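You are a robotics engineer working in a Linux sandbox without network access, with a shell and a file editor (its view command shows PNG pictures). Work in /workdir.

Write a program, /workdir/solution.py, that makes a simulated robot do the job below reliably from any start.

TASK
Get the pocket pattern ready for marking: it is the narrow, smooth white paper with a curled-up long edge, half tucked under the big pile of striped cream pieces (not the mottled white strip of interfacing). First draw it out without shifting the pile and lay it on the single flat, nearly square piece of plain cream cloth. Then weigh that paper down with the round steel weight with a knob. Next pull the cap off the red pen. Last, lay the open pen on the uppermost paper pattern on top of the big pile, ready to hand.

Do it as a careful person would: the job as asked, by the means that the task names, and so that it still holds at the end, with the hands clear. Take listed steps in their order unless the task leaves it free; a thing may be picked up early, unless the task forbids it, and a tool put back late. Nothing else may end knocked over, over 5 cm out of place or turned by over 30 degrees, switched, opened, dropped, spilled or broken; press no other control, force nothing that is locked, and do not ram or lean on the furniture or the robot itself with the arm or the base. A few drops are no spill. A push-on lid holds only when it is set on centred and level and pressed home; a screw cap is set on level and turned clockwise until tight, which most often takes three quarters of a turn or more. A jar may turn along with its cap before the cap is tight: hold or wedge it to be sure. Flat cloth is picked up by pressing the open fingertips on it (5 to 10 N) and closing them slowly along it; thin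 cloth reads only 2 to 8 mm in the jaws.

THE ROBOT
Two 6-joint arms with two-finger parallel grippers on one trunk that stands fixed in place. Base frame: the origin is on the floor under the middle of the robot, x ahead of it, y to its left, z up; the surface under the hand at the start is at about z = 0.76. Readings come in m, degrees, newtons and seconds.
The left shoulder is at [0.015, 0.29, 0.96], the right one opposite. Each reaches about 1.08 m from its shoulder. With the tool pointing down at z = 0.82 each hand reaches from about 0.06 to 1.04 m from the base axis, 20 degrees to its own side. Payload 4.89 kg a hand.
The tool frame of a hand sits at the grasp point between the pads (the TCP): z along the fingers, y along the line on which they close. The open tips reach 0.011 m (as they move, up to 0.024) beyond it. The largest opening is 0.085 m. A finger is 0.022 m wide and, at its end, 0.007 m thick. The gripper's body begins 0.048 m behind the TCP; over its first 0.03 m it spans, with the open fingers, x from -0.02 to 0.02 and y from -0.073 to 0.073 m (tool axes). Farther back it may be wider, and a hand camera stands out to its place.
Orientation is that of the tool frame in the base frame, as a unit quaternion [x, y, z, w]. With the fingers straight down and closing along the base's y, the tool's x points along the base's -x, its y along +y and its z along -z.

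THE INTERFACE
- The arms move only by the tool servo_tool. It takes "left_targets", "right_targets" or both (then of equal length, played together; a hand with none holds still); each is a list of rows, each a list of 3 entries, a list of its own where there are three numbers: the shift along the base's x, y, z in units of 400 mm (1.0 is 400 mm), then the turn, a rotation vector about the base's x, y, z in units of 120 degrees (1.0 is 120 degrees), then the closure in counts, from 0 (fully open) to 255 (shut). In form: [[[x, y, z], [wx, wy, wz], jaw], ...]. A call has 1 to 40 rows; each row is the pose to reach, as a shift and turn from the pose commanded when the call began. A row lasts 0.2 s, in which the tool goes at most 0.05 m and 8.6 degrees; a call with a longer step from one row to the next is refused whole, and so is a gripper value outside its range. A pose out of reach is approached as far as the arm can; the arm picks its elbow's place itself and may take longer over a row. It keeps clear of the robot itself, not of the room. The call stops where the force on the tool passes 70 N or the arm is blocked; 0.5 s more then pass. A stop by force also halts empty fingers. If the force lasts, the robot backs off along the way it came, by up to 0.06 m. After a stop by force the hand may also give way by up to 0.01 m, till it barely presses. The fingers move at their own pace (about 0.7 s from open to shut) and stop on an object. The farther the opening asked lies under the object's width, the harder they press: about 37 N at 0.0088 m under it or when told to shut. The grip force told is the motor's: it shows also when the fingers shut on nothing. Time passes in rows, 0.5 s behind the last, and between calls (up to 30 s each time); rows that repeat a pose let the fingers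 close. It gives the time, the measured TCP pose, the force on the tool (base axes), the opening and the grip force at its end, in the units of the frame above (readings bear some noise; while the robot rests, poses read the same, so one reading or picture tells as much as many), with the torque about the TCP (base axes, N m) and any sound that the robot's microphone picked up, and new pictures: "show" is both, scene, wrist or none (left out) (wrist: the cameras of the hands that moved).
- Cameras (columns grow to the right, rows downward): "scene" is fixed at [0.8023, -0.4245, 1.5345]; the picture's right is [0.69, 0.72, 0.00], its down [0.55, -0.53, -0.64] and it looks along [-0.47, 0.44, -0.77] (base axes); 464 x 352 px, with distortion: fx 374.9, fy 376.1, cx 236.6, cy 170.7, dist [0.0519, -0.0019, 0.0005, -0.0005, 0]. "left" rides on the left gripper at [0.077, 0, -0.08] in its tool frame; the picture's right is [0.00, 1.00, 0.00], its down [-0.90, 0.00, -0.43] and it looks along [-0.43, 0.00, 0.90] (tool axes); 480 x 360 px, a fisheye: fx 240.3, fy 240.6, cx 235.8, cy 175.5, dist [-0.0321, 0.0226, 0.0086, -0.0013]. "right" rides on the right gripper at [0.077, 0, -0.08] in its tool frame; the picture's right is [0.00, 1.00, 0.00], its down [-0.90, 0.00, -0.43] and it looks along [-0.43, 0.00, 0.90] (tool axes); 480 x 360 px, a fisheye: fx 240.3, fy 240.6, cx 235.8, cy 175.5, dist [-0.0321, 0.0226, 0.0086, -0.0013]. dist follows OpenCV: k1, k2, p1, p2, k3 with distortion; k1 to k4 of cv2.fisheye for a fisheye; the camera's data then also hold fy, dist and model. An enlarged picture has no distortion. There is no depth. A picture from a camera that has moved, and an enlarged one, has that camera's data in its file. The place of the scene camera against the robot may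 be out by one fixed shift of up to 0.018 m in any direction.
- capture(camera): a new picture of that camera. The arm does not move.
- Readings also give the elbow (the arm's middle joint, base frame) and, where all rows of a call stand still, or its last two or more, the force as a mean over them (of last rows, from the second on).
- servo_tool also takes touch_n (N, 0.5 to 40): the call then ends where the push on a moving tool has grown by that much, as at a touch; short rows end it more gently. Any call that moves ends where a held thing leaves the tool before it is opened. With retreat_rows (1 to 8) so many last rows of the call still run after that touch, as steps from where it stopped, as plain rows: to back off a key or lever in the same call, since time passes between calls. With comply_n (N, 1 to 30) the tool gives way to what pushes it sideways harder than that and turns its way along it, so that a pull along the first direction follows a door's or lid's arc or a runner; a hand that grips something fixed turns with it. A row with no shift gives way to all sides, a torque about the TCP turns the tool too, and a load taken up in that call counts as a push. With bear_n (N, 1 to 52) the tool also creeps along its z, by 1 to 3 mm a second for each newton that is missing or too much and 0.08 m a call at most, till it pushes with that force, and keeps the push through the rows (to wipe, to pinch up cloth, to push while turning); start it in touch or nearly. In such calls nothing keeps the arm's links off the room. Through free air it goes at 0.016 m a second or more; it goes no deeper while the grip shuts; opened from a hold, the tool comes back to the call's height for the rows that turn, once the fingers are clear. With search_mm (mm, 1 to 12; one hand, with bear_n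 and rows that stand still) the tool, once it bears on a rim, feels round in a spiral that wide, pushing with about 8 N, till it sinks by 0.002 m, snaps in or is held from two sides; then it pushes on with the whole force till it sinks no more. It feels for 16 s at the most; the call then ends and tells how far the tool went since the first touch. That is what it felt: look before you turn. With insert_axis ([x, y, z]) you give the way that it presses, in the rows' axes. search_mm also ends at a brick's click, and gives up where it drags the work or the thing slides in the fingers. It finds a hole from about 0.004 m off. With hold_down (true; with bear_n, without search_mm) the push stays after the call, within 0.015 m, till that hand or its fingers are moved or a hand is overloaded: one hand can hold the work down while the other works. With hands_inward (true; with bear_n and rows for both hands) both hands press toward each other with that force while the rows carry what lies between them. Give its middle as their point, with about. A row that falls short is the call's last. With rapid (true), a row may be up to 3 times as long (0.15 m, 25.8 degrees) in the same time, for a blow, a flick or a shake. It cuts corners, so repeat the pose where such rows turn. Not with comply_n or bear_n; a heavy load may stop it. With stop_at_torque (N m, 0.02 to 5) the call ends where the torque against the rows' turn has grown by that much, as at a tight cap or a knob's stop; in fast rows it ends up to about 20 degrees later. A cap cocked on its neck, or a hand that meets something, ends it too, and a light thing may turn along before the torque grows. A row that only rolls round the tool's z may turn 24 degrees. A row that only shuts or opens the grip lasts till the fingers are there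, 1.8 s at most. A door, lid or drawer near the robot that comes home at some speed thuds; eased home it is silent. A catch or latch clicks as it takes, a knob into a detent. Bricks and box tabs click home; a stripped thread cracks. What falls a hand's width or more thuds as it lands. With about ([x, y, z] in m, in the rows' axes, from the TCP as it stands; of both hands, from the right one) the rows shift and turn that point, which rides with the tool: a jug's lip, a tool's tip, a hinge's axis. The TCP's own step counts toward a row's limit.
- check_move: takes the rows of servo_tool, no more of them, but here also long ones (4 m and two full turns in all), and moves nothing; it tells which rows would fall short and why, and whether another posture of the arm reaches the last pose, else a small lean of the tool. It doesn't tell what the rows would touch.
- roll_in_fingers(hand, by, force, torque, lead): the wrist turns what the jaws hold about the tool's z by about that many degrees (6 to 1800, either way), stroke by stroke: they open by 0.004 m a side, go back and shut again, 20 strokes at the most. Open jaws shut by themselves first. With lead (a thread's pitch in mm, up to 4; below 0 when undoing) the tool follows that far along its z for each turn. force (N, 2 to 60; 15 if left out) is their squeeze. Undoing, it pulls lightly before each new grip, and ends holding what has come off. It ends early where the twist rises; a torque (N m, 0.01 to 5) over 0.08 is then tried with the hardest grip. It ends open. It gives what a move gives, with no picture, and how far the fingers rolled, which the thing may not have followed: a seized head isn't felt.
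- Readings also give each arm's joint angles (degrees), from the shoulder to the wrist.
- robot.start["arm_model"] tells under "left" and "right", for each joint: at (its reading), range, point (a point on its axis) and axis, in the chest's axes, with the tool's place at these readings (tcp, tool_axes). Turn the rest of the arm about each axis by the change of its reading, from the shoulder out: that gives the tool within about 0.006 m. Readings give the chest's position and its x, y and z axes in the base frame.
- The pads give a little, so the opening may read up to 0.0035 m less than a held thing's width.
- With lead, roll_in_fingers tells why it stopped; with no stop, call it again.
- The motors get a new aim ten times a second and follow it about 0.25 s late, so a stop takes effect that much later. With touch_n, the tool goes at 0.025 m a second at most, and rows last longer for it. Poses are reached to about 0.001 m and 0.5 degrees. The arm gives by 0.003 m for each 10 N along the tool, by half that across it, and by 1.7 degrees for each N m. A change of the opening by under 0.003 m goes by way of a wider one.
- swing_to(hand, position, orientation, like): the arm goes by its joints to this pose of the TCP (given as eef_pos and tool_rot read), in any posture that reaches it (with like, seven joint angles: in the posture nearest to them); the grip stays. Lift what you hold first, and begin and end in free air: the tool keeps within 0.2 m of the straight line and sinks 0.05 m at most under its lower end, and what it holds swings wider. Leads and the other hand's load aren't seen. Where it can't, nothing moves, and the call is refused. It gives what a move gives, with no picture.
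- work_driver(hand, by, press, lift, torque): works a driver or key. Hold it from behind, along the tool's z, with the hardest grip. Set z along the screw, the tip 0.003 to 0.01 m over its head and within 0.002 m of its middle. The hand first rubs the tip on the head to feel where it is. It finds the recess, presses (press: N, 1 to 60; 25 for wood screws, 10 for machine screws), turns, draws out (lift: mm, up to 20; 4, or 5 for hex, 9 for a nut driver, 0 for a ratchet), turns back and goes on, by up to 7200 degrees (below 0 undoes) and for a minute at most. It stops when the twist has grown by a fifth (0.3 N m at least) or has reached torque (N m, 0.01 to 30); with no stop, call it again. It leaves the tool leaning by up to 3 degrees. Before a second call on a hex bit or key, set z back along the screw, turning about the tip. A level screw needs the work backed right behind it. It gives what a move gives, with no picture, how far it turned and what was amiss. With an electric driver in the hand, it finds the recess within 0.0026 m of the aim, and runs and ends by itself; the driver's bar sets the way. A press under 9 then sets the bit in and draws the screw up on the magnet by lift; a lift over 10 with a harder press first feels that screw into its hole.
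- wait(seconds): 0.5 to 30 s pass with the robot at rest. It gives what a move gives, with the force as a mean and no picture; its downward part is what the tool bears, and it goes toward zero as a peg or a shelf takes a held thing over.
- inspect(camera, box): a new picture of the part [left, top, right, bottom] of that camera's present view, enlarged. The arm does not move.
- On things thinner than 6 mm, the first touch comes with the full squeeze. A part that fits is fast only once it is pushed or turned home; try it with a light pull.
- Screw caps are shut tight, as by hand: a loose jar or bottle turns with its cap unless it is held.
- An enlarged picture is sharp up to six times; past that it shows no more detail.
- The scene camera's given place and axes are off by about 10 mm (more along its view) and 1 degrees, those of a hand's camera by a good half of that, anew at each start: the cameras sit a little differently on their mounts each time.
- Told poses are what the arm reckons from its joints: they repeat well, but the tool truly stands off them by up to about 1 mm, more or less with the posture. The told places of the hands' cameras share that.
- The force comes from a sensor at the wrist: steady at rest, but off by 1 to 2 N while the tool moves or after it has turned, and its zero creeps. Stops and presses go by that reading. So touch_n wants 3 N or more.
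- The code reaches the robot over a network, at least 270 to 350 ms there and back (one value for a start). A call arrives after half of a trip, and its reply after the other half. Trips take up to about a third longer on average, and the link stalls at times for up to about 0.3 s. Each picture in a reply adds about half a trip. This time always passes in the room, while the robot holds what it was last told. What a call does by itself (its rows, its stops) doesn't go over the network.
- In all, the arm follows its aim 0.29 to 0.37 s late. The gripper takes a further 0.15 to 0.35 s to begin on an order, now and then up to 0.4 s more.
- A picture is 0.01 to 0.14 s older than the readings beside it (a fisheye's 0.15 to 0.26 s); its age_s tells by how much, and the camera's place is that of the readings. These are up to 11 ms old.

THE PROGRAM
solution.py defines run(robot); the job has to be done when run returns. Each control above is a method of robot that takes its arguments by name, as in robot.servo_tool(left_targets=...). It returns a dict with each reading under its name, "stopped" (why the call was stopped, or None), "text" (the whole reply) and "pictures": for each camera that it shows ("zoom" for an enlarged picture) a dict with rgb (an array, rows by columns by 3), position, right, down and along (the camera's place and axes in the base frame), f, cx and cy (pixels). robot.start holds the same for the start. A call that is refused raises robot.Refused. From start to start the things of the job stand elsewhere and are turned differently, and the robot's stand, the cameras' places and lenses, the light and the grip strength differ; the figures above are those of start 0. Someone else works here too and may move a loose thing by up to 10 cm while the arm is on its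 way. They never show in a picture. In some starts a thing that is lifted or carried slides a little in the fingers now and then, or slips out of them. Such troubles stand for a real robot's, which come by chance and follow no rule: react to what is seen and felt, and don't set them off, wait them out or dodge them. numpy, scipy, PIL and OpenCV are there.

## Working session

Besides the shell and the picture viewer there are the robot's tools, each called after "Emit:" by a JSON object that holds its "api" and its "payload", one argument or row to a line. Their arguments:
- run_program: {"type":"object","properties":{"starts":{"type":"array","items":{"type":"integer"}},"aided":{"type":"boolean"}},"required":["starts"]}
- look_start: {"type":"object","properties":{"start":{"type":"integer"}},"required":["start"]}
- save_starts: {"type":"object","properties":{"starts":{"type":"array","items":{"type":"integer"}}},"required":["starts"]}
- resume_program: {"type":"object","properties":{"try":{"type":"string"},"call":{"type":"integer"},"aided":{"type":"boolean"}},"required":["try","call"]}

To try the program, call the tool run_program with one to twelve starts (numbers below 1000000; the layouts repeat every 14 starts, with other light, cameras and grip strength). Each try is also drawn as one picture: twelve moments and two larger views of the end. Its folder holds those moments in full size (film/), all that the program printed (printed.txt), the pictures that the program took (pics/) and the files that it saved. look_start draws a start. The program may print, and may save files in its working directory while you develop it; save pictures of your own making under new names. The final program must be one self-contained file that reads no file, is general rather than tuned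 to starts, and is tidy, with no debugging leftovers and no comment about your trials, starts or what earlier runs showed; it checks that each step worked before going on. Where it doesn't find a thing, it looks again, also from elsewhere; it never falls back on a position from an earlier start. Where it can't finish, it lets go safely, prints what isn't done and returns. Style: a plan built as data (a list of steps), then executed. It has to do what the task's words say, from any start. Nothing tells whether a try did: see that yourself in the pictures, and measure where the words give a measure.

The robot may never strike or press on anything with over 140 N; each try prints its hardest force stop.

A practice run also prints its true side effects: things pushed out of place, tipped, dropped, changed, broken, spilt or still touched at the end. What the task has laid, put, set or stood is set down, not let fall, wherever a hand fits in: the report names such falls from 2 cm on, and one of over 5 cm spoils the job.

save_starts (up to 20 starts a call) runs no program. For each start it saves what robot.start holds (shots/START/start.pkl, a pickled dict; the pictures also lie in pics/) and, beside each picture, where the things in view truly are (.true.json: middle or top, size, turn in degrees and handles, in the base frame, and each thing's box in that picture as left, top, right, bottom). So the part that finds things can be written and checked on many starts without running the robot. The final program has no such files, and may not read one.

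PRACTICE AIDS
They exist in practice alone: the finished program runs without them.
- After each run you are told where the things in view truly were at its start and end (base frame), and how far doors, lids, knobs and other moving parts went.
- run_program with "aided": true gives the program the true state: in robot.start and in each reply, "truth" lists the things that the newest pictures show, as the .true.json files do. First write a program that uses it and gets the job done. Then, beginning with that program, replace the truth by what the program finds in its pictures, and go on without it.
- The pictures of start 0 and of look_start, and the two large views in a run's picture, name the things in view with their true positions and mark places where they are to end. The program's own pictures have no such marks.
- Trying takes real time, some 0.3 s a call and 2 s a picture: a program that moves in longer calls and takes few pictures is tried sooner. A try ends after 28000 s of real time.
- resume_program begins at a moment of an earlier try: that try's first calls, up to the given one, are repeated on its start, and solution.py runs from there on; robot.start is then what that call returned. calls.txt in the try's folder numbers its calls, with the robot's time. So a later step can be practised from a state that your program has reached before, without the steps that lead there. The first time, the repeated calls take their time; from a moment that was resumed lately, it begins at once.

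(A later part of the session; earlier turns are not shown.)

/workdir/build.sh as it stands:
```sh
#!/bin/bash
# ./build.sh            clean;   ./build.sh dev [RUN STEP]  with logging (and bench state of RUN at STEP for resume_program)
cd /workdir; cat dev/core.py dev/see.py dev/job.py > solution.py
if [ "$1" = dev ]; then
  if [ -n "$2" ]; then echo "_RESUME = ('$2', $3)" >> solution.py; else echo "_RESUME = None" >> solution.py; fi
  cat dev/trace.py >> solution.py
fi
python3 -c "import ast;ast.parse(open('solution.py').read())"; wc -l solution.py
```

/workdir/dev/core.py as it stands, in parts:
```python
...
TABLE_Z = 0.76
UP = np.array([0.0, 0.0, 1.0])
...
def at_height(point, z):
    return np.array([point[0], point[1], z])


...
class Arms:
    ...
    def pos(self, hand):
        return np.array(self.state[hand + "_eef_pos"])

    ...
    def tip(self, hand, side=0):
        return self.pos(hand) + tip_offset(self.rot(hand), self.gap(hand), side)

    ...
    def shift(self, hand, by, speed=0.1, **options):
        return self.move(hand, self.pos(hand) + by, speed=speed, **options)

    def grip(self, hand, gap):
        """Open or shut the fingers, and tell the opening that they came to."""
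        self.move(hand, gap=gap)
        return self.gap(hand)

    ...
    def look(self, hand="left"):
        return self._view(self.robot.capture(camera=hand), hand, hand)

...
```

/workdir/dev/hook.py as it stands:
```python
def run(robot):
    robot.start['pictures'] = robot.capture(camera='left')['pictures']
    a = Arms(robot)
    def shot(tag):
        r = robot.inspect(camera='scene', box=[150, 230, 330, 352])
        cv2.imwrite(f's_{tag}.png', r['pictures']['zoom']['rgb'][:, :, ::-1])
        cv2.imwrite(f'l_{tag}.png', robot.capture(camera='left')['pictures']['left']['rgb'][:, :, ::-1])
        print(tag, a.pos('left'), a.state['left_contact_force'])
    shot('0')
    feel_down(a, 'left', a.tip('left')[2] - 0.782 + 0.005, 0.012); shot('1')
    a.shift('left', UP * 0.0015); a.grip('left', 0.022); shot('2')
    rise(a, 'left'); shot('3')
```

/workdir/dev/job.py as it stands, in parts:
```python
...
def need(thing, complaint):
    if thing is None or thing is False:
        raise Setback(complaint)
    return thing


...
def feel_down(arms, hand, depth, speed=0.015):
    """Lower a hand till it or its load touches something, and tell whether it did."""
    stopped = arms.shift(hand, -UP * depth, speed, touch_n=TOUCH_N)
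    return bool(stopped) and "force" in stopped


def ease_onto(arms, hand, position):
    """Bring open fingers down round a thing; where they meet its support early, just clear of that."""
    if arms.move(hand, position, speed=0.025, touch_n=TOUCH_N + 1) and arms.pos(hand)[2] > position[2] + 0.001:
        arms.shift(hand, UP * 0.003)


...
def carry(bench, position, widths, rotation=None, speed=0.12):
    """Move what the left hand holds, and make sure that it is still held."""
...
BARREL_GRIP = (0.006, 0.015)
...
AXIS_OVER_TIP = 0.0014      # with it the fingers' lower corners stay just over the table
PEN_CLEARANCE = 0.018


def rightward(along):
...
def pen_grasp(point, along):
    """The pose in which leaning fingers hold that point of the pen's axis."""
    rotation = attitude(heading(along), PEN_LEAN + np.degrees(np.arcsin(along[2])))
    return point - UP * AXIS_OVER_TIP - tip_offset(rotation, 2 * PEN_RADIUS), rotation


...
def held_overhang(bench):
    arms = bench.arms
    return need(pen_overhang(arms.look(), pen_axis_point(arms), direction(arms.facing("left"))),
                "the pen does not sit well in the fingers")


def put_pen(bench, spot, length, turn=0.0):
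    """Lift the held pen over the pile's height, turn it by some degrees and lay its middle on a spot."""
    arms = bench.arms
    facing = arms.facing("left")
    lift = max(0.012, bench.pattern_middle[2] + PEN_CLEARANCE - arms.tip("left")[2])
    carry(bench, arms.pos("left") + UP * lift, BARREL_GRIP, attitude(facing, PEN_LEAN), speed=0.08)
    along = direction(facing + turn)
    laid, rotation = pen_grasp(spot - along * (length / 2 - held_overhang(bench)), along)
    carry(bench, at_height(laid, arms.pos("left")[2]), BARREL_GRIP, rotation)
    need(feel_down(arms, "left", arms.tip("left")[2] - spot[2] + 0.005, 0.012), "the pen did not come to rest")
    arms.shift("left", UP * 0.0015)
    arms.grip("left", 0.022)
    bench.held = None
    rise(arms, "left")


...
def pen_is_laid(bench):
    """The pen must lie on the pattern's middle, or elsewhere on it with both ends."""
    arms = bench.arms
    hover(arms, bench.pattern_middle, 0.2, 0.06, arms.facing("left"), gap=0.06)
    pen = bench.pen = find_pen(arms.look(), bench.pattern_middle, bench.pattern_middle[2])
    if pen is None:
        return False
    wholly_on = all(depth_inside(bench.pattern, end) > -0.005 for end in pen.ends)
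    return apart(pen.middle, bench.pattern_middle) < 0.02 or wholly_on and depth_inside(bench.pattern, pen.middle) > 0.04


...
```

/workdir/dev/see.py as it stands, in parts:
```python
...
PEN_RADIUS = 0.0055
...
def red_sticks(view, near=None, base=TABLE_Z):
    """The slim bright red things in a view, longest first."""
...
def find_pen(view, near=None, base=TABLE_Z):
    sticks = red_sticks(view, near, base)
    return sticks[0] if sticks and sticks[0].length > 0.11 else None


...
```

```bash
cd /workdir && cat dev/see.py; cat dev/trace.py
```

```text
# ---------------------------------------------------------------- finding things

PAPER_MOTTLING = 0.015      # the most by which smooth paper wavers in lightness
PATTERN_FADE = 0.067        # a tint that would fade to cream in less than this marks an edge
WEIGHT_RADIUS = 0.026
WEIGHT_DISC = 0.009         # thickness of the disc under the knob
WEIGHT_RIM_CONTRAST = 6.0
PEN_RADIUS = 0.0055
CAP_LENGTH = 0.034


def table_chart(view, z=TABLE_Z, cell=0.002):
    """All that a view shows of the table within reach of the arms."""
    return Chart(view, (0.5, 0.0), 0.6, cell, z)


def bright(chart):
    """The cells that are much lighter than the dark table."""
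    if not chart.seen.any():
        return chart.seen
    split, _ = cv2.threshold(chart.grey[chart.seen].astype(np.uint8), 0, 255, cv2.THRESH_OTSU)
    return chart.seen & (chart.grey > np.clip(split, 85, 140))


def tint(chart, blur):
    """How blue rather than yellow each cell is: white paper reads higher than cream cloth."""
    red, green, blue = np.moveaxis(np.log(chart.smooth(chart.rgb, blur) + 5), -1, 0)
    return blue - (red + green) / 2


def rectangle(points):
    """The corners of the smallest rectangle round level points, and its short and long side."""
    box = cv2.minAreaRect(points[:, :2].astype(np.float32))
    return np.array([at_height(corner, points[0, 2]) for corner in cv2.boxPoints(box)]), *sorted(box[1])


def main_axis(points):
    """The middle of some points and the direction in which they spread most."""
    middle = points.mean(axis=0)
    return middle, np.linalg.svd(points - middle, full_matrices=False)[2][0]


def trace_edge(view, start, end, outward, reach):
    """The pixels of a light sheet's edge on the dark table, sought near a line."""
    across = np.linspace(-reach, reach, 121)
    line = start + np.linspace(0.08, 0.92, 40)[:, None] * (end - start)
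    where = view.pixels(line[:, None] + across[:, None] * outward).astype(np.float32)
    grey = cv2.remap(view.rgb.mean(axis=2).astype(np.float32), where, None, cv2.INTER_LINEAR)
    shown = cv2.remap(view.clear, where, None, cv2.INTER_NEAREST).all(axis=1)
    fall = -ndimage.gaussian_filter1d(grey, 2.0, axis=1, order=1)
    fall = np.maximum(fall - 0.5 * fall.max(axis=1, keepdims=True), 0) + 1e-9
    offset = fall @ across / fall.sum(axis=1)
    good = shown & (grey[:, :10].mean(axis=1) - grey[:, -10:].mean(axis=1) > 35)
    return view.pixels(line[good] + offset[good, None] * outward)


def find_cloth(view):
    """The corners of the flat, nearly square cloth."""
    chart = table_chart(view, cell=0.003)
    sheets = chart.morph(ndimage.binary_fill_holes(bright(chart)), cv2.MORPH_OPEN, 0.03)
    for patch in chart.patches(sheets, 0.03, 0.14):
        corners, short, long = rectangle(chart.inside(patch))
        if chart.area(patch) > 0.88 * short * long and long < 1.35 * short and chart.cut_off(patch) < 0.25:
            return corners
    return None


def fit_mount(views, corners):
    """The correction of the camera's mount that makes all views agree on the cloth's edges.

    Returns it with the remaining disagreement in metres.
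    """
    sides = []
    for start, end in zip(corners, np.roll(corners, -1, axis=0)):
        middle, along = (start + end) / 2, unit(end - start)
        outward = unit(middle - corners.mean(axis=0))
        sides.append((middle, along, outward, [trace_edge(view, start, end, outward, 0.025) for view in views]))

    def misses(guess):
        for view in views:
            view.remount(guess[:6])
        parts = [guess[:6] / ([0.006] * 3 + [0.01] * 3) * 0.001]
        for (middle, along, outward, traces), (offset, slope) in zip(sides, guess[6:].reshape(4, 2)):
            for view, pixels in zip(views, traces):
                points = view.on_plane(pixels, TABLE_Z + 0.0005) - middle
                parts.append(points @ outward - offset - slope * (points @ along))
        return np.concatenate(parts)

    guess = least_squares(misses, np.zeros(14), loss="soft_l1", f_scale=0.002).x
    guess = least_squares(misses, guess, loss="cauchy", f_scale=0.0005).x
    left = np.abs(misses(guess)[6:])
    return guess[:6], float(np.quantile(left, 0.8)) if len(left) > 80 * len(views) else np.inf


def white_sheets(chart, light):
    """The light patches that are whiter than a level of tint, for one level after another."""
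    core = chart.morph(light, cv2.MORPH_ERODE, 0.004)
    if chart.area(core) < 0.002:
        return
    shade = tint(chart, 0.0015)
    whitest = np.quantile(shade[core], 1 - 0.001 / chart.area(core))
    for least in whitest - np.arange(0.03, 0.2, 0.02):
        white = ndimage.binary_fill_holes(chart.morph(light & (shade > least), cv2.MORPH_CLOSE, 0.002))
        yield from chart.patches(chart.morph(white, cv2.MORPH_OPEN, chart.cell), 0.003, 0.0145)


def mottling(chart, patch):
    """How much the lightness of a sheet wavers over a few millimetres."""
    inner = chart.morph(patch, cv2.MORPH_ERODE, 0.008)
    if not inner.any():
        return np.inf
    fine, coarse = chart.smooth(chart.grey, 0.0015), chart.smooth(chart.grey, 0.004)
    return float(np.median(np.abs(fine / coarse.clip(1) - 1)[inner]))


def longest_side(points, tolerance):
    """The two ends of the longest straight run among the points of an outline."""
    angles = np.radians(np.arange(0, 180, 0.5))
    depths = np.column_stack([np.cos(angles), np.sin(angles)]) @ points[:, :2].T
    tallies = [np.histogram(row, np.arange(row.min(), row.max() + 3 * tolerance, tolerance)) for row in depths]
    pairs = [counts[1:] + counts[:-1] for counts, _ in tallies]
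    best = int(np.argmax([pair.max() for pair in pairs]))
    near = np.abs(depths[best] - tallies[best][1][pairs[best].argmax() + 1]) <= tolerance
    for _ in range(2):
        middle, along = main_axis(points[near])
        near = np.abs((points - middle) @ np.cross(UP, along)) <= tolerance
    span = (points[near] - middle) @ along
    return middle + span.min() * along, middle + span.max() * along


@dataclass
class Paper:
    """The pocket pattern as far as it shows, and its long free edge."""
    outline: np.ndarray
    start: np.ndarray
    end: np.ndarray

    @property
    def middle(self):
        return (self.start + self.end) / 2

    @property
    def outward(self):
        across = np.cross(UP, level(self.end - self.start))
        return across * np.sign(across @ (self.start - self.outline.mean(axis=0)))


def find_paper(view, near=None):
    """The smooth white paper with a long straight edge towards the table."""
    z = TABLE_Z + 0.004
    chart = table_chart(view, z, 0.0015) if near is None else Chart(view, near, 0.17, 0.0007, z)
    light = bright(chart)
    free = chart.morph(chart.seen & ~light, cv2.MORPH_DILATE, 0.003)
    found = []
    for patch in white_sheets(chart, light):
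        outline = chart.outline(patch)
        rim = outline[chart.sample(free, outline) > 0.5]
        if len(rim) < 20 or chart.cut_off(patch) > 0.05 or mottling(chart, patch) > PAPER_MOTTLING:
            continue
        paper = Paper(outline, *longest_side(rim, 0.0015))
        width = -((outline - paper.start) @ paper.outward).min()
        unbroken = cdist(np.linspace(paper.start, paper.end), rim).min(axis=1).max() < 0.006
        if unbroken and 0.12 < apart(paper.start, paper.end) < 0.19 and 0.02 < width < 0.09:
            found.append(paper)
    groups = [[other for other in found if apart(other.middle, paper.middle) < 0.03] for paper in found]
    steadiest = max(groups, key=len, default=[None])
    return steadiest[len(steadiest) // 2]


def edge_in_space(views, papers):
    """The paper with its free edge at its true heights, the higher end first.

    The edge is where the planes through it and through two places of the camera meet.
    """
    normals = []
    for view, paper in zip(views, papers):
        rays = view.rays(trace_edge(view, paper.start, paper.end, paper.outward, 0.006))
        if len(rays) < 15:
            return None
        normals.append(np.linalg.svd(rays)[2][2])
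    above, aside = views
    ends = []
    for end in (papers[0].start, papers[0].end):
        ray = unit(end - above.position)
        ray -= (ray @ normals[0]) * normals[0]
        ends.append(above.position + ray * ((aside.position - above.position) @ normals[1]) / (ray @ normals[1]))
    if not all(-0.004 < end[2] - TABLE_Z < 0.035 for end in ends):
        return None
    return Paper(papers[0].outline, *sorted(ends, key=lambda end: -end[2]))


def broad_patches(chart):
    """The light patches that are broad enough to be the big pile, largest first."""
    light = chart.morph(bright(chart), cv2.MORPH_CLOSE, 0.004)
    return chart.patches(chart.morph(light, cv2.MORPH_OPEN, 0.08), 0.04)


def find_pile(view, cloth):
    """The outline of the big pile: the largest broad light patch other than the cloth."""
    chart = table_chart(view, cell=0.004)
    for patch in broad_patches(chart):
        if chart.sample(patch, cloth.mean(axis=0)[None])[0] < 0.5:
            return chart.outline(patch)
    return None


def find_laid_paper(view, cloth):
    """The outline of the paper on the cloth, weighted or not, and the best spot on it for the weight."""
    chart = Chart(view, cloth.mean(axis=0), 0.2, 0.001)
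    ground = chart.morph(chart.polygon(cloth) & chart.seen, cv2.MORPH_ERODE, 0.005)
    if chart.area(ground) < 0.03:
        return None
    shade = tint(chart, 0.0015)
    cream, white = np.quantile(shade[ground], [0.45, 1 - 0.005 / chart.area(ground)])
    parts = chart.patches(chart.morph(ground & (shade > (cream + white) / 2), cv2.MORPH_OPEN, 0.003), 0.0015)
    if white - cream < 0.025 or not parts:
        return None
    sheet = chart.polygon(cv2.convexHull(chart.inside(np.any(parts, axis=0))[:, :2].astype(np.float32))[:, 0])
    if not 0.0088 < chart.area(sheet) < 0.013:
        return None
    points = chart.inside(sheet)
    room = ndimage.distance_transform_edt(sheet)[sheet] * chart.cell
    off_centre = np.linalg.norm(points - points.mean(axis=0), axis=1)
    return chart.outline(sheet), points[np.argmax(room - 0.2 * off_centre)]


def depth_inside(outline, point):
    """How far a point lies inside an outline; below zero outside it."""
    return cv2.pointPolygonTest(outline[:, :2].astype(np.float32), (float(point[0]), float(point[1])), True)


def matching_height(views, middle):
    """The height of the surface round a point: that at which two views of it agree best."""
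    heights = np.arange(TABLE_Z, TABLE_Z + 0.07, 0.001)
    scores = []
    for z in heights:
        charts = [Chart(view, middle, 0.1, 0.0015, z) for view in views]
        both = charts[0].morph(charts[0].seen & charts[1].seen, cv2.MORPH_ERODE, 0.012)
        if charts[0].area(both) < 0.008:
            return None
        first, second = (np.tanh((chart.smooth(chart.grey, 0.0012) - chart.smooth(chart.grey, 0.005))[both] / 4)
                         for chart in charts)
        scores.append(np.corrcoef(first, second)[0, 1])
    return float(heights[np.argmax(scores)]) if max(scores) > 0.25 else None


def find_top_pattern(view, z):
    """The outline and middle of the uppermost pattern, the whitest broad sheet on the pile.

    Shadows change the tint slowly, so the sheet is taken to end where its tint falls steeply.
    """
    chart = table_chart(view, z)
    pile = broad_patches(chart)
    if not pile:
        return None
    core = chart.morph(pile[0], cv2.MORPH_ERODE, 0.006)
    shade = tint(chart, 0.004)
    cream = np.quantile(shade[core], 0.15)
    broad = cv2.erode(np.where(core, shade, cream).astype(np.float32), chart.disc(0.04))
    spot = np.unravel_index(broad.argmax(), broad.shape)
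    contrast = broad[spot] - cream
    if contrast < 0.015:
        return None
    steep = np.hypot(*np.gradient(shade)) / chart.cell
    even = ndimage.binary_fill_holes(core & (steep < contrast / PATTERN_FADE))
    for patch in chart.patches(chart.morph(even, cv2.MORPH_OPEN, 0.025), 0.012, 0.05):
        if patch[spot]:
            patch = chart.morph(patch, cv2.MORPH_DILATE, 0.005)
            return chart.outline(patch), chart.inside(patch).mean(axis=0)
    return None


def roundness(chart, radius):
    """For each cell, how steep the weaker parts of a round rim about it are, in grey levels."""
    slopes = np.gradient(chart.smooth(chart.grey, chart.cell))
    rims = []
    for angle in range(0, 360, 12):
        x, y, _ = direction(angle)
        steep = np.abs(slopes[0] * x + slopes[1] * y) - 2 * np.abs(slopes[0] * y - slopes[1] * x)
        steep = cv2.dilate(np.where(chart.seen, steep, 0).astype(np.float32), chart.disc(0.002))
        shift = np.float32([[1, 0, -radius * y / chart.cell], [0, 1, -radius * x / chart.cell]])
        rims.append(cv2.warpAffine(steep, shift, steep.shape[::-1]))
    return np.sort(rims, axis=0)[4:14].mean(axis=0) * chart.seen


def find_weight(view):
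    """The middle of the weight's foot, found by the round rim of its disc."""
    z = TABLE_Z + WEIGHT_DISC
    chart = table_chart(view, z)
    score = roundness(chart, WEIGHT_RADIUS)
    if score.max() < WEIGHT_RIM_CONTRAST:
        return None
    middle = chart.points(np.unravel_index(score.argmax(), score.shape))
    chart = Chart(view, middle, 0.045, 0.0005, z)
    shade = chart.smooth(chart.grey, 0.001)
    spokes = np.array([direction(angle) for angle in range(0, 360, 5)])
    radii = np.arange(WEIGHT_RADIUS - 0.004, WEIGHT_RADIUS + 0.004, 0.00025)
    for _ in range(3):
        profile = chart.sample(shade, middle + spokes[:, None] * radii[:, None])
        rim = middle + spokes * radii[np.abs(np.gradient(profile, axis=1)).argmax(axis=1), None]
        fit = least_squares(lambda c: np.linalg.norm(rim[:, :2] - c[:2], axis=1) - c[2],
                            [*middle[:2], WEIGHT_RADIUS], loss="cauchy", f_scale=0.0005)
        middle = at_height(fit.x, z)
    return at_height(middle, TABLE_Z) if abs(fit.x[2] - WEIGHT_RADIUS) < 0.0035 else None


@dataclass
class Stick:
    """The pen or its cap; along points to its wider end."""
    middle: np.ndarray
    along: np.ndarray
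    length: float

    @property
    def ends(self):
        return self.middle + np.outer([-0.5, 0.5], self.along) * self.length


def redness(rgb):
    red, other = rgb[..., 0], rgb[..., 1:].max(axis=-1)
    return np.where(red > 1.35 * other, red - other, 0)


def red_sticks(view, near=None, base=TABLE_Z):
    """The slim bright red things in a view, longest first."""
    z = base + PEN_RADIUS
    chart = table_chart(view, z, 0.0015) if near is None else Chart(view, near, 0.15, 0.0005, z)
    red = redness(chart.smooth(chart.rgb, chart.cell))
    sticks = []
    for blob in chart.patches(chart.morph(chart.seen & (red > 25), cv2.MORPH_CLOSE, 0.002), 0.0002, 0.0045):
        peak = np.quantile(red[blob], 0.9)
        patch = ndimage.binary_fill_holes(chart.morph(blob & (red > 0.4 * peak), cv2.MORPH_CLOSE, 0.002))
        points = chart.inside(patch)
        middle, along = main_axis(points)
        span, side = (points - middle) @ along, (points - middle) @ np.cross(UP, along)
        length = np.ptp(span)
        if peak < 70 or not 0.022 < length < 0.18 or np.ptp(side) > 0.026 or chart.cut_off(patch) > 0.03:
            continue

        def width(depths):
            return ((depths > 0.012) & (depths < 0.028)).sum()

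        middle = middle + along * (span.min() + span.max()) / 2
        wider_end = 1 if width(span.max() - span) >= width(span - span.min()) else -1
        sticks.append(Stick(middle, along * wider_end, float(length)))
    return sorted(sticks, key=lambda stick: -stick.length)


def find_pen(view, near=None, base=TABLE_Z):
    sticks = red_sticks(view, near, base)
    return sticks[0] if sticks and sticks[0].length > 0.11 else None


def pen_in_space(views, near):
    """The pen with its ends at their true heights, where the sight lines of two views meet."""
    above, aside = (find_pen(view, near) for view in views)
    if above is None or aside is None:
        return None
    first, second = (view.position for view in views)
    ends = []
    for seen, again in zip(above.ends, aside.ends[::1 if above.along @ aside.along > 0 else -1]):
        lines = np.column_stack([seen - first, second - again])
        shares = np.linalg.lstsq(lines, second - first, rcond=None)[0]
        end = first + shares[0] * (seen - first)
        if np.linalg.norm(first + lines @ shares - second) > 0.006 or not -0.008 < end[2] - seen[2] < 0.05:
            return None
        ends.append(end if end[2] - seen[2] > 0.004 else seen)
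    return Stick(np.mean(ends, axis=0), unit(ends[1] - ends[0]), float(np.linalg.norm(ends[1] - ends[0])))


def find_bare_spot(view, near, least_x):
    """The spot next to a point at which the table has room for the pen, lying across, and for the fingers."""
    chart = table_chart(view, cell=0.004)
    bare = chart.seen & ~chart.morph(bright(chart), cv2.MORPH_OPEN, 0.012)
    spots = chart.inside(ndimage.minimum_filter(bare, [int(side / chart.cell) for side in (0.1, 0.22)]))
    return min(spots[spots[:, 0] > least_x], key=lambda spot: apart(spot, near), default=None)


def pen_overhang(view, held_at, along):
    """How far the held pen sticks out behind the fingers, on the camera's side."""
    chart = Chart(view, held_at, 0.13, 0.0005, held_at[2])
    red = chart.morph(redness(chart.smooth(chart.rgb, 0.001)) > 35, cv2.MORPH_CLOSE, 0.003)
    behind = np.arange(FINGER_WIDTH / 2 + 0.004, 0.125, 0.0005)
    shows = chart.sample(red, held_at - behind[:, None] * along) > 0.5
    return float(behind[np.argmin(shows)]) if shows[0] and not shows.all() else None

# ---- dev only
import pickle as _pk, sys as _sys, traceback as _tb
_LOG = open('log.txt', 'w'); _VIEWS = {}
_mb = Arms.move_both
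def _caller():
    f = _sys._getframe(2); names = []
    while f and len(names) < 6:
        n = f.f_code.co_name
        if n in ('carry_out', 'run'): break
        if n not in ('move', 'shift', 'attempt'): names.append(n)
        f = f.f_back
    return '<'.join(names)
def _mb2(self, goals, speed=0.24, **o):
    r = _mb(self, goals, speed, **o); s = self.state
    for h in goals:
        print(f"[{s['clock']:.1f}] {_caller()} {h} p={s[h+'_eef_pos']} F={s[h+'_contact_force']} gap={s[h+'_finger_gap']} gf={s[h+'_grip_force']} {(r or '')[:110]} {[l for l in s['text'].splitlines() if 'sound' in l or 'hear' in l] or ''}", file=_LOG, flush=True)
    return r
Arms.move_both = _mb2
_vw = Arms._view
def _vw2(self, reply, name, hand):
    v = _vw(self, reply, name, hand); tag = f'{len(_VIEWS):02d}_' + _caller().replace('<', '-')
    _VIEWS[tag] = dict(picture=v.picture, pos=v.tool_pos, quat=v.tool_rot.as_quat(), gap=v.gap, T=None)
    print(f"[{self.state['clock']:.1f}] view {tag} glare={v.glare:.2f} mean={v.rgb.mean():.0f}", file=_LOG, flush=True)
    return v
Arms._view = _vw2
def _wrap(n):
    f = globals()[n]
    def g(*a, **k):
        r = f(*a, **k)
        def sh(x):
            if isinstance(x, np.ndarray): return np.round(x, 4).tolist() if x.size <= 12 else f'<{len(x)}>'
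            if isinstance(x, (tuple, list)): return [sh(i) for i in x]
            if isinstance(x, (Paper, Stick)): return {k: sh(v) for k, v in vars(x).items()}
            return round(x, 4) if isinstance(x, float) else x if not isinstance(x, View) else 'view'
        print(f'    {n} -> {sh(r)}', file=_LOG, flush=True)
        return r
    globals()[n] = g
for _n in 'fit_mount find_cloth find_paper edge_in_space find_laid_paper matching_height find_top_pattern find_weight red_sticks pen_overhang pen_in_space find_bare_spot'.split(): _wrap(_n)
_cr = Arms.can_reach
def _cr2(self, *a):
    r = _cr(self, *a); print('    can_reach', a[0], np.round(a[1], 3).tolist(), r, file=_LOG, flush=True); return r
Arms.can_reach = _cr2
_att = attempt
def attempt(step, part, bench):
    r = _att(step, part, bench); print(f'== {part.__name__} -> {r}', file=_LOG, flush=True); return r
_co = carry_out
def carry_out(step, bench):
    k = [s.name for s in PLAN].index(step.name)
    if _RESUME and k < _RESUME[1]: return True
    d = {n: (vars(v) if isinstance(v, (Paper, Stick)) else v) for n, v in vars(bench).items() if n != 'arms'}
    _pk.dump((d, bench.arms.mount, bench.arms.jaw), open(f'bench{k}.pkl', 'wb'))
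    print(f'#### step {k} {step.name} after call {_CALLS[0]}', file=_LOG, flush=True)
    return _co(step, bench)
_CALLS = [0]
class _Count:
    def __init__(s, r): s._r = r
    def __getattr__(s, n):
        a = getattr(s._r, n)
        if n in ('start', 'Refused'): return a
        def g(*x, **k):
            _CALLS[0] += 1
            return a(*x, **k)
        return g
_run = run
_pr = print
def run(robot):
    _Bench = Bench
    if 'left' not in robot.start['pictures']: robot.start['pictures'] = robot.capture(camera='left')['pictures']
    def mk(a):
        global _B
        _B = _Bench(a)
        if _RESUME:
            d, a.mount, a.jaw = _pk.load(open(f'/workdir/runs/{_RESUME[0]}/bench{_RESUME[1]}.pkl', 'rb'))
            for n, v in d.items():
                if isinstance(v, dict): v = (Paper if 'outline' in v else Stick)(**v)
                setattr(_B, n, v)
        return _B
    globals()['Bench'] = mk
    try: _run(_Count(robot))
    finally:
        _pk.dump(_VIEWS, open('views.pkl', 'wb')); np.save('mount.npy', _B.arms.mount)

import os as _os
if _os.path.exists('/workdir/dev/hook.py'): exec(open('/workdir/dev/hook.py').read())
```

Emit:
{"api": "resume_program", "payload": {
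  "try": "020_start224",
  "call": 72
}}

```text
start 224: the program ran to its end; ended at 140 s after 13 calls; force stops 0; side effects: none; picture: runs/021_start224/film.png
truly, at the start (base frame, m): pocket pattern middle [0.599, -0.153, 0.761], its own corners [[0.653, -0.183, 0.76], [0.706, -0.124, 0.762], [0.536, -0.121, 0.768], [0.513, -0.194, 0.76]], 100% lying open; pressing cloth middle [0.397, 0.208, 0.76], its own corners [[0.52, 0.07, 0.76], [0.514, 0.349, 0.76], [0.275, 0.345, 0.761], [0.28, 0.065, 0.761]], 100% lying open; pattern weight middle [0.289, -0.095, 0.775], turned -175.0 degrees; red fabric pen middle [0.407, -0.117, 0.766], turned -180.0 degrees; sleeve head pattern middle [0.595, -0.266, 0.783], its own corners [[0.664, -0.345, 0.783], [0.701, -0.181, 0.783], [0.538, -0.189, 0.783], [0.474, -0.347, 0.783]], 100% lying open; pin box lid middle [0.733, 0.074, 0.79], turned to -0.0 degrees (shut 0.0, open 175.0); pin box middle [0.733, 0.074, 0.773], turned -173.0 degrees; interfacing strip middle [0.643, -0.03, 0.761], its own corners [[0.759, -0.08, 0.764], [0.74, 0.008, 0.76], [0.548, 0.022, 0.762], [0.516, -0.063, 0.761]], 100% lying open; folded pocket bag middle [0.63, -0.617, 0.803], its own corners [[0.531, -0.689, 0.798], [0.533, -0.678, 0.8], [0.734, -0.676, 0.81], [0.733, -0.687, 0.808]], 54% lying open; folded suiting middle [0.635, -0.617, 0.789], its own corners [[0.447, -0.524, 0.776], [0.443, -0.526, 0.786], [0.466, -0.72, 0.791], [0.475, -0.72, 0.783]], 52% lying open; cuff pattern middle [0.657, -0.434, 0.76], its own corners [[0.739, -0.483, 0.76], [0.72, -0.388, 0.76], [0.582, -0.389, 0.76], [0.588, -0.478, 0.76]], 100% lying open; folded lining middle [0.634, -0.642, 0.77], its own corners [[0.437, -0.541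, 0.765], [0.447, -0.543, 0.773], [0.444, -0.741, 0.774], [0.434, -0.741, 0.765]], 54% lying open; folded front panel middle [0.55, -0.364, 0.772], its own corners [[0.724, -0.178, 0.767], [0.734, -0.183, 0.769], [0.472, -0.169, 0.77], [0.466, -0.168, 0.767]], 53% lying open; sleeve vent pattern middle [0.572, -0.318, 0.783], its own corners [[0.664, -0.376, 0.783], [0.673, -0.253, 0.783], [0.489, -0.258, 0.783], [0.465, -0.386, 0.783]], 100% lying open; folded side panel middle [0.563, -0.349, 0.777], its own corners [[0.711, -0.179, 0.772], [0.722, -0.184, 0.775], [0.477, -0.169, 0.775], [0.471, -0.169, 0.773]], 54% lying open; collar pattern middle [0.666, -0.323, 0.777], its own corners [[0.713, -0.355, 0.777], [0.735, -0.308, 0.777], [0.615, -0.275, 0.777], [0.602, -0.352, 0.777]], 100% lying open
truly, at the end (base frame, m): pocket pattern middle [0.399, 0.219, 0.762], its own corners [[0.374, 0.162, 0.763], [0.438, 0.116, 0.766], [0.424, 0.285, 0.767], [0.348, 0.3, 0.763]], 100% lying open; pressing cloth middle [0.397, 0.208, 0.76], its own corners [[0.52, 0.07, 0.76], [0.514, 0.349, 0.76], [0.275, 0.345, 0.761], [0.28, 0.065, 0.761]], 100% lying open; red fabric pen middle [0.594, -0.272, 0.788], turned 2.0 degrees; sleeve head pattern middle [0.595, -0.267, 0.784], its own corners [[0.664, -0.345, 0.789], [0.7, -0.182, 0.783], [0.537, -0.191, 0.783], [0.475, -0.351, 0.783]], 100% lying open; folded top sleeve middle [0.572, -0.331, 0.782], its own corners [[0.701, -0.173, 0.777], [0.712, -0.178, 0.78], [0.485, -0.163, 0.781], [0.479, -0.162, 0.778]], 54% lying open; sleeve vent pattern middle [0.572, -0.32, 0.784], its own corners [[0.665, -0.376, 0.79], [0.672, -0.254, 0.783], [0.488, -0.261, 0.783], [0.466, -0.389, 0.783]], 100% lying open; folded side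 panel middle [0.563, -0.349, 0.777], its own corners [[0.711, -0.179, 0.772], [0.722, -0.184, 0.775], [0.477, -0.169, 0.775], [0.471, -0.169, 0.773]], 54% lying open; collar pattern middle [0.666, -0.323, 0.777], its own corners [[0.713, -0.355, 0.777], [0.735, -0.308, 0.777], [0.615, -0.275, 0.777], [0.602, -0.352, 0.777]], 100% lying open; folded front panel middle [0.55, -0.364, 0.772], its own corners [[0.724, -0.178, 0.767], [0.734, -0.183, 0.769], [0.472, -0.169, 0.77], [0.466, -0.168, 0.767]], 53% lying open; folded back panel middle [0.548, -0.361, 0.763], its own corners [[0.736, -0.181, 0.761], [0.746, -0.185, 0.764], [0.466, -0.171, 0.764], [0.46, -0.171, 0.761]], 55% lying open; pen cap middle [0.405, -0.175, 0.766], turned 178.0 degrees; cuff pattern middle [0.657, -0.434, 0.76], its own corners [[0.739, -0.483, 0.76], [0.72, -0.388, 0.76], [0.582, -0.389, 0.76], [0.588, -0.478, 0.76]], 100% lying open; interfacing strip middle [0.643, -0.03, 0.761], its own corners [[0.759, -0.08, 0.764], [0.74, 0.008, 0.76], [0.548, 0.022, 0.762], [0.516, -0.063, 0.761]], 100% lying open; folded front facing middle [0.84, -0.135, 0.767], its own corners [[0.918, 0.182, 0.766], [1.003, 0.168, 0.766], [0.771, 0.193, 0.766], [0.788, 0.205, 0.766]], 62% lying open; folded pocket bag middle [0.63, -0.617, 0.803], its own corners [[0.531, -0.689, 0.798], [0.533, -0.678, 0.8], [0.734, -0.676, 0.81], [0.733, -0.687, 0.808]], 54% lying open; folded suiting middle [0.635, -0.617, 0.789], its own corners [[0.447, -0.524, 0.776], [0.443, -0.526, 0.786], [0.466, -0.72, 0.791], [0.475, -0.72, 0.783]], 52% lying open
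truly, parts that move: pin box lid turns from 0 (shut) to 175 (open) degrees: -0 at the start, -0 to -0 on the way, -0 at the end
0 [ 0.5955 -0.2447  0.8231] [-0.1, 0.4, -0.8]
1 [ 0.5952 -0.244   0.8099] [0.0, 0.7, 1.2]
2 [ 0.5952 -0.2439  0.8111] [0.0, -0.3, -0.3]
3 [ 0.5954 -0.2441  0.8604] [0.0, -0.2, -0.2]
```

```bash
cd /workdir && ls runs/021_start224 && cat dev/tile.py && python3 dev/tile.py 4 440x330 runs/021_start224/s_0.png runs/021_start224/s_1.png runs/021_start224/s_2.png runs/021_start224/s_3.png runs/021_start224/l_0.png runs/021_start224/l_1.png runs/021_start224/l_2.png runs/021_start224/l_3.png
```

```text
calls.txt
film
film.png
l_0.png
l_1.png
l_2.png
l_3.png
log.txt
pics
printed.txt
s_0.png
s_1.png
s_2.png
s_3.png
solution.py
import sys,cv2,numpy as np,glob,os
def tile(files,out,cols=3,size=(480,480)):
    ims=[]
    for f in files:
        im=cv2.imread(f); p=np.zeros((size[1],size[0],3),np.uint8)
        k=min(size[0]/im.shape[1],size[1]/im.shape[0])
        if abs(k-1)>.05: im=cv2.resize(im,None,fx=k,fy=k,interpolation=cv2.INTER_AREA if k<1 else cv2.INTER_CUBIC)
        im=im[:size[1],:size[0]]
        p[:im.shape[0],:im.shape[1]]=im
        cv2.putText(p,os.path.basename(f)[:-4],(5,15),0,0.5,(0,255,0),1); ims.append(p)
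    while len(ims)%cols: ims.append(np.zeros_like(ims[0]))
    cv2.imwrite(out,np.vstack([np.hstack(ims[i:i+cols]) for i in range(0,len(ims),cols)]))
if __name__=='__main__':
    cols=int(sys.argv[1]); w,h=map(int,sys.argv[2].split('x'))
    tile(sys.argv[3:],'dev/t.png',cols,(w,h))
```

View /workdir/dev/t.png

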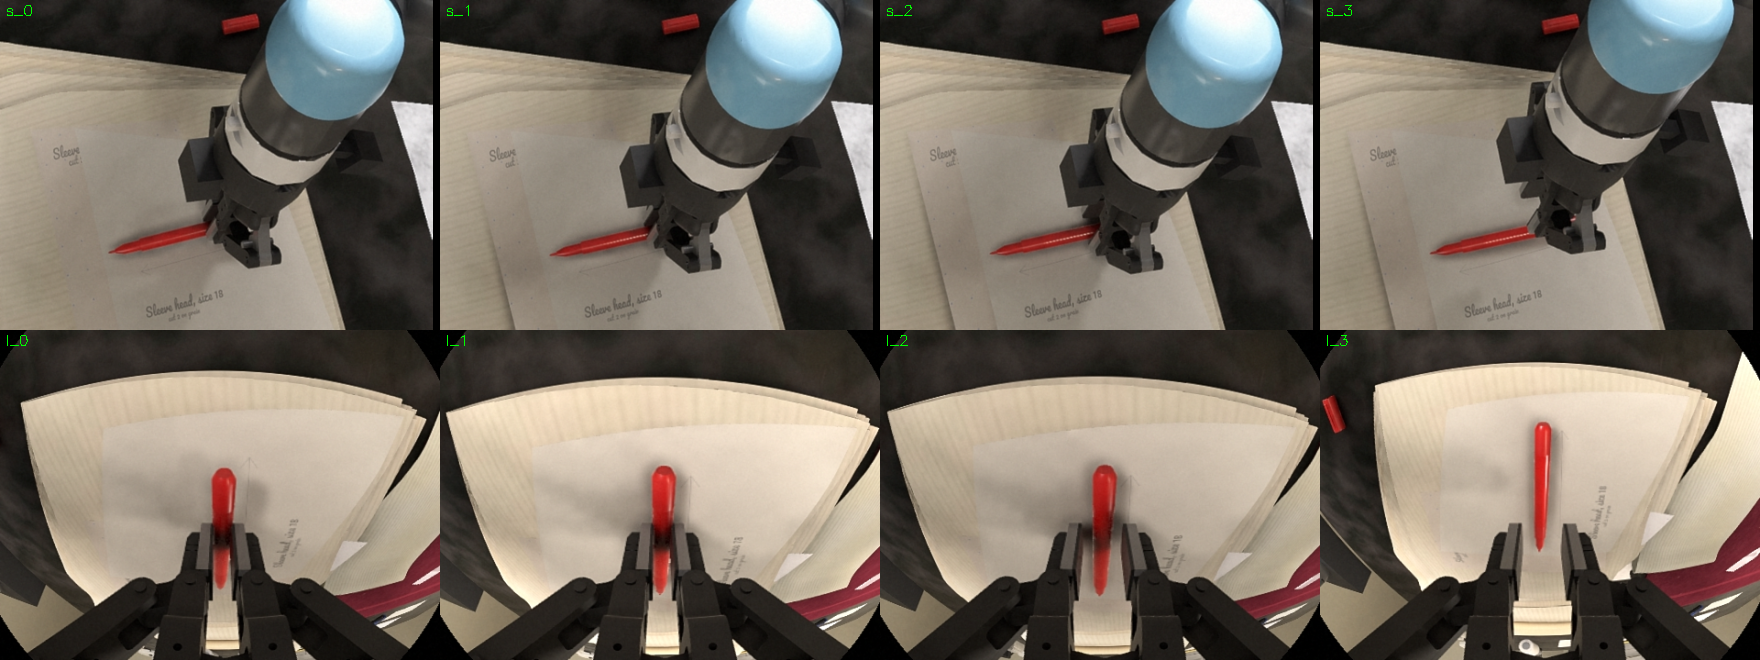

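```bash
cd /workdir && rm dev/hook.py && python3 - <<'E'
import re
p='dev/job.py'; s=open(p).read()
s=s.replace('''    laid, rotation = pen_grasp(spot - along * (length / 2 - held_overhang(bench)), along)
    carry(bench, at_height(laid, arms.pos("left")[2]), BARREL_GRIP, rotation)
    need(feel_down(arms, "left", arms.tip("left")[2] - spot[2] + 0.005, 0.012), "the pen did not come to rest")
    arms.shift("left", UP * 0.0015)
    arms.grip("left", 0.022)
''','''    hold = spot - along * (length / 2 - held_overhang(bench)) + UP * (PEN_RADIUS + PEN_RELEASE_HEIGHT)
    laid, rotation = pen_grasp(hold, along)
    carry(bench, at_height(laid, arms.pos("left")[2]), BARREL_GRIP, rotation)
    ease_onto(arms, "left", laid)
    arms.grip("left", 0.022)
''')
s=s.replace('''PEN_CLEARANCE = 0.018
''','''PEN_CLEARANCE = 0.018
PEN_RELEASE_HEIGHT = 0.002  # fingers that press on the pile would ruck up its sheets
''')
s=s.replace('''    """Bring open fingers down round a thing; where they meet its support early, just clear of that."""''','''    """Bring the fingers gently down to a place; where they meet something early, just clear of that."""''')
s=s.replace('''find_pen(arms.look(), bench.pattern_middle, bench.pattern_middle[2])''','''find_pen(arms.look(), bench.pattern_middle, bench.pattern_middle[2], least=0.08)''')
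open(p,'w').write(s)
p='dev/see.py'; s=open(p).read()
s=s.replace('''def find_pen(view, near=None, base=TABLE_Z):
    sticks = red_sticks(view, near, base)
    return sticks[0] if sticks and sticks[0].length > 0.11 else None''','''def find_pen(view, near=None, base=TABLE_Z, least=0.11):
    """The longest red stick, if at least that much of it shows."""
    sticks = red_sticks(view, near, base)
    return sticks[0] if sticks and sticks[0].length > least else None''')
open(p,'w').write(s)
E
./build.sh dev 020_start224 5; cat runs/020_start224/calls.txt | sed -n 66,76p | cut -c1-150
```

```text
1367 solution.py
66 116.2 s servo_tool
67 118.2 s servo_tool
68 118.5 s capture
69 122.3 s servo_tool
70 124.2 s servo_tool
71 124.7 s capture
72 128.7 s servo_tool
73 131.3 s servo_tool
74 132.3 s servo_tool
75 133.8 s servo_tool
76 135.5 s servo_tool
```

Emit:
{"api": "resume_program", "payload": {
  "try": "020_start224",
  "call": 69
}}

```text
start 224: the program ran to its end; ended at 140 s after 10 calls; force stops 0; side effects: none; picture: runs/022_start224/film.png
truly, at the start (base frame, m): pocket pattern middle [0.599, -0.153, 0.761], its own corners [[0.653, -0.183, 0.76], [0.706, -0.124, 0.762], [0.536, -0.121, 0.768], [0.513, -0.194, 0.76]], 100% lying open; pressing cloth middle [0.397, 0.208, 0.76], its own corners [[0.52, 0.07, 0.76], [0.514, 0.349, 0.76], [0.275, 0.345, 0.761], [0.28, 0.065, 0.761]], 100% lying open; pattern weight middle [0.289, -0.095, 0.775], turned -175.0 degrees; red fabric pen middle [0.407, -0.117, 0.766], turned -180.0 degrees; sleeve head pattern middle [0.595, -0.266, 0.783], its own corners [[0.664, -0.345, 0.783], [0.701, -0.181, 0.783], [0.538, -0.189, 0.783], [0.474, -0.347, 0.783]], 100% lying open; pin box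 lid middle [0.733, 0.074, 0.79], turned to -0.0 degrees (shut 0.0, open 175.0); pin box middle [0.733, 0.074, 0.773], turned -173.0 degrees; interfacing strip middle [0.643, -0.03, 0.761], its own corners [[0.759, -0.08, 0.764], [0.74, 0.008, 0.76], [0.548, 0.022, 0.762], [0.516, -0.063, 0.761]], 100% lying open; folded pocket bag middle [0.63, -0.617, 0.803], its own corners [[0.531, -0.689, 0.798], [0.533, -0.678, 0.8], [0.734, -0.676, 0.81], [0.733, -0.687, 0.808]], 54% lying open; folded suiting middle [0.635, -0.617, 0.789], its own corners [[0.447, -0.524, 0.776], [0.443, -0.526, 0.786], [0.466, -0.72, 0.791], [0.475, -0.72, 0.783]], 52% lying open; cuff pattern middle [0.657, -0.434, 0.76], its own corners [[0.739, -0.483, 0.76], [0.72, -0.388, 0.76], [0.582, -0.389, 0.76], [0.588, -0.478, 0.76]], 100% lying open; folded lining middle [0.634, -0.642, 0.77], its own corners [[0.437, -0.541, 0.765], [0.447, -0.543, 0.773], [0.444, -0.741, 0.774], [0.434, -0.741, 0.765]], 54% lying open; folded front panel middle [0.55, -0.364, 0.772], its own corners [[0.724, -0.178, 0.767], [0.734, -0.183, 0.769], [0.472, -0.169, 0.77], [0.466, -0.168, 0.767]], 53% lying open; sleeve vent pattern middle [0.572, -0.318, 0.783], its own corners [[0.664, -0.376, 0.783], [0.673, -0.253, 0.783], [0.489, -0.258, 0.783], [0.465, -0.386, 0.783]], 100% lying open; folded side panel middle [0.563, -0.349, 0.777], its own corners [[0.711, -0.179, 0.772], [0.722, -0.184, 0.775], [0.477, -0.169, 0.775], [0.471, -0.169, 0.773]], 54% lying open; collar pattern middle [0.666, -0.323, 0.777], its own corners [[0.713, -0.355, 0.777], [0.735, -0.308, 0.777], [0.615, -0.275, 0.777], [0.602, -0.352, 0.777]], 100% lying open
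truly, at the end (base frame, m): pocket pattern middle [0.399, 0.219, 0.762], its own corners [[0.374, 0.162, 0.763], [0.438, 0.116, 0.766], [0.424, 0.285, 0.767], [0.348, 0.3, 0.763]], 100% lying open; pressing cloth middle [0.397, 0.208, 0.76], its own corners [[0.52, 0.07, 0.76], [0.514, 0.349, 0.76], [0.275, 0.345, 0.761], [0.28, 0.065, 0.761]], 100% lying open; pattern weight middle [0.397, 0.222, 0.776], turned -180.0 degrees; red fabric pen middle [0.592, -0.272, 0.788], turned -3.0 degrees; sleeve head pattern middle [0.593, -0.27, 0.783], its own corners [[0.665, -0.346, 0.783], [0.696, -0.181, 0.783], [0.533, -0.195, 0.783], [0.476, -0.357, 0.783]], 100% lying open; folded pocket bag middle [0.63, -0.617, 0.803], its own corners [[0.531, -0.689, 0.798], [0.533, -0.678, 0.8], [0.734, -0.676, 0.81], [0.733, -0.687, 0.808]], 54% lying open; folded suiting middle [0.635, -0.617, 0.789], its own corners [[0.447, -0.524, 0.776], [0.443, -0.526, 0.786], [0.466, -0.72, 0.791], [0.475, -0.72, 0.783]], 52% lying open; folded lining middle [0.634, -0.642, 0.77], its own corners [[0.437, -0.541, 0.765], [0.447, -0.543, 0.773], [0.444, -0.741, 0.774], [0.434, -0.741, 0.765]], 54% lying open; folded front panel middle [0.55, -0.364, 0.772], its own corners [[0.724, -0.178, 0.767], [0.734, -0.183, 0.769], [0.472, -0.169, 0.77], [0.466, -0.168, 0.767]], 53% lying open; folded back panel middle [0.548, -0.361, 0.763], its own corners [[0.736, -0.181, 0.761], [0.746, -0.185, 0.764], [0.466, -0.171, 0.764], [0.46, -0.171, 0.761]], 55% lying open; folded side panel middle [0.563, -0.349, 0.777], its own corners [[0.711, -0.179, 0.772], [0.722, -0.184, 0.775], [0.477, -0.169, 0.775], [0.471, -0.169, 0.773]], 54% lying open; sleeve vent pattern middle [0.572, -0.32, 0.783], its own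 corners [[0.666, -0.376, 0.783], [0.672, -0.254, 0.783], [0.489, -0.262, 0.783], [0.466, -0.39, 0.783]], 100% lying open; folded top sleeve middle [0.572, -0.331, 0.782], its own corners [[0.701, -0.173, 0.777], [0.712, -0.178, 0.78], [0.485, -0.163, 0.781], [0.479, -0.162, 0.778]], 54% lying open; lamp plug middle [0.278, -0.85, 0.801], turned 90.0 degrees; pin box lid middle [0.733, 0.074, 0.79], turned to -0.0 degrees (shut 0.0, open 175.0); collar pattern middle [0.666, -0.323, 0.777], its own corners [[0.713, -0.355, 0.777], [0.735, -0.308, 0.777], [0.615, -0.275, 0.777], [0.602, -0.352, 0.777]], 100% lying open
truly, parts that move: pin box lid turns from 0 (shut) to 175 (open) degrees: -0 at the start, -0 to -0 on the way, -0 at the end
All steps are done.
```

```bash
cd /workdir && cut -c1-260 runs/022_start224/log.txt; grep -n "matching_height\|find_top_pattern" runs/020_start224/log.txt | cut -c1-200; sed -n '/step 4/,/step 5/p' runs/020_start224/log.txt | cut -c1-220
```

```text
#### step 5 lay the open pen on the uppermost pattern after call 0
[124.7] carry<put_pen<lay_pen left p=[0.4097, -0.0348, 0.8234] F=[0.4, 0.2, -0.9] gap=0.0101 gf=25.6  
[124.7] view 00_look-held_overhang-put_pen-lay_pen glare=0.00 mean=50
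    pen_overhang -> 0.0495
[129.1] carry<put_pen<lay_pen left p=[0.5951, -0.2445, 0.823] F=[0.0, 0.2, -0.1] gap=0.0101 gf=26.0  
[130.6] ease_onto<put_pen<lay_pen left p=[0.5956, -0.2438, 0.8131] F=[0.0, -0.1, 0.6] gap=0.0101 gf=25.6  
[132.1] grip<put_pen<lay_pen left p=[0.5956, -0.2439, 0.812] F=[0.2, -0.1, 0.0] gap=0.0218 gf=0.2  
[133.8] rise<put_pen<lay_pen left p=[0.596, -0.2438, 0.8609] F=[-0.1, -0.3, -0.5] gap=0.0218 gf=0.0  
== lay_pen -> True
[135.5] travel<hover<pen_is_laid left p=[0.5921, -0.2847, 0.9018] F=[1.1, -0.1, 0.3] gap=0.0601 gf=0.1  
[135.5] view 01_look-pen_is_laid glare=0.01 mean=112
    red_sticks -> [{'middle': [0.5913, -0.2703, 0.7875], 'along': [0.0466, 0.9989, 0.0], 'length': 0.1328}]
== pen_is_laid -> True
#### step 6 take the hands clear after call 8
[139.9] travel<withdraw left p=[0.4498, 0.2496, 1.0293] F=[0.9, 0.3, 1.7] gap=0.0601 gf=0.1  
== withdraw -> True
21:    find_top_pattern -> ['<292>', [0.5935, -0.2699, 0.78]]
25:    matching_height -> 0.782
26:    find_top_pattern -> ['<290>', [0.594, -0.2681, 0.782]]
#### step 4 pull the cap off the pen after call 50
[91.0] travel<hover<sight_pen<uncap left p=[0.4444, -0.1516, 0.8555] F=[1.0, -0.5, -2.2] gap=0.0605 gf=0.1  
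[91.0] view 17_zoom-sight_pen-uncap glare=0.03 mean=60
[93.4] travel<hover<sight_pen<uncap left p=[0.4038, -0.1501, 0.8555] F=[0.5, -0.3, -1.4] gap=0.0605 gf=0.1  
[93.4] view 18_zoom-sight_pen-uncap glare=0.04 mean=61
    red_sticks -> [{'middle': [0.406, -0.1234, 0.7655], 'along': [-0.0433, -0.9991, 0.0], 'length': 0.1473}]
    red_sticks -> [{'middle': [0.4057, -0.1233, 0.7655], 'along': [-0.0472, -0.9989, -0.0], 'length': 0.1479}]
    pen_in_space -> {'middle': [0.406, -0.1234, 0.7655], 'along': [-0.0433, -0.9991, 0.0], 'length': 0.1473}
[95.8] travel<take_pen<uncap left p=[0.4071, -0.0907, 0.8278] F=[-0.3, -0.4, -1.9] gap=0.0343 gf=0.0  
[97.5] reach<take_pen<uncap left p=[0.4076, -0.0902, 0.8055] F=[-0.4, -0.3, -1.6] gap=0.0343 gf=0.0  
[97.5] view 19_look-take_pen-uncap glare=0.00 mean=53
    pen_overhang -> 0.0505
[99.8] ease_onto<take_pen<uncap left p=[0.4079, -0.0901, 0.7878] F=[-0.1, 0.2, -0.4] gap=0.0343 gf=0.0  
[101.5] grip<take_pen<uncap left p=[0.408, -0.0904, 0.7869] F=[-0.4, -0.1, 0.3] gap=0.0105 gf=25.8  
[101.5] view 20_look-held_overhang-uncap glare=0.01 mean=52
    pen_overhang -> 0.0505
[105.6] reach<uncap right p=[0.4018, -0.2229, 0.8769] F=[-0.5, 0.9, 0.1] gap=0.0343 gf=0.0  
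[107.7] reach<uncap right p=[0.4044, -0.1825, 0.8051] F=[0.2, 1.3, 1.0] gap=0.0343 gf=0.0  
[109.3] ease_onto<uncap right p=[0.4042, -0.1826, 0.7869] F=[0.1, 0.0, -0.1] gap=0.0343 gf=0.0  
[111.0] grip<uncap right p=[0.404, -0.1827, 0.7869] F=[-1.1, -0.5, -0.4] gap=0.0129 gf=25.3  
[114.8] carry<uncap left p=[0.41, -0.0352, 0.79] F=[-0.1, -0.4, -0.5] gap=0.0101 gf=25.7  ['heard: pop']
[116.2] grip<uncap right p=[0.4042, -0.1827, 0.7869] F=[0.2, 0.1, -0.8] gap=0.0339 gf=0.1  
== uncap -> True
[118.2] rise<cap_is_off right p=[0.4039, -0.1829, 0.8696] F=[-0.2, -0.1, -2.1] gap=0.0339 gf=0.1  
[118.2] view 21_look-cap_is_off glare=0.00 mean=67
    red_sticks -> [{'middle': [0.4069, -0.0751, 0.7655], 'along': [0.0576, 0.9983, -0.0], 'length': 0.0972}, {'middle': [0.4034, -0.1707, 0.7655], 'along': [-0.052, -0.9986, -0.0], 'length': 0.0443}]
[122.3] rest_right<cap_is_off right p=[0.4497, -0.5794, 1.0303] F=[-0.7, -1.5, -1.5] gap=0.0339 gf=0.1  
== cap_is_off -> True
#### step 5 lay the open pen on the uppermost pattern after call 69
```

```bash
cd /workdir && ls runs/022_start224/pics runs/022_start224/film; python3 dev/tile.py 2 640x480 runs/022_start224/pics/*left.png
```

```text
runs/022_start224/film:
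00_0s.png
01_11s.png
02_25s.png
03_38s.png
04_54s.png
05_66s.png
06_72s.png
07_85s.png
08_98s.png
09_115s.png
10_129s.png
11_140s.png

runs/022_start224/pics:
089_left.json
089_left.png
091_left.json
091_left.png
098_left.json
098_left.png
```

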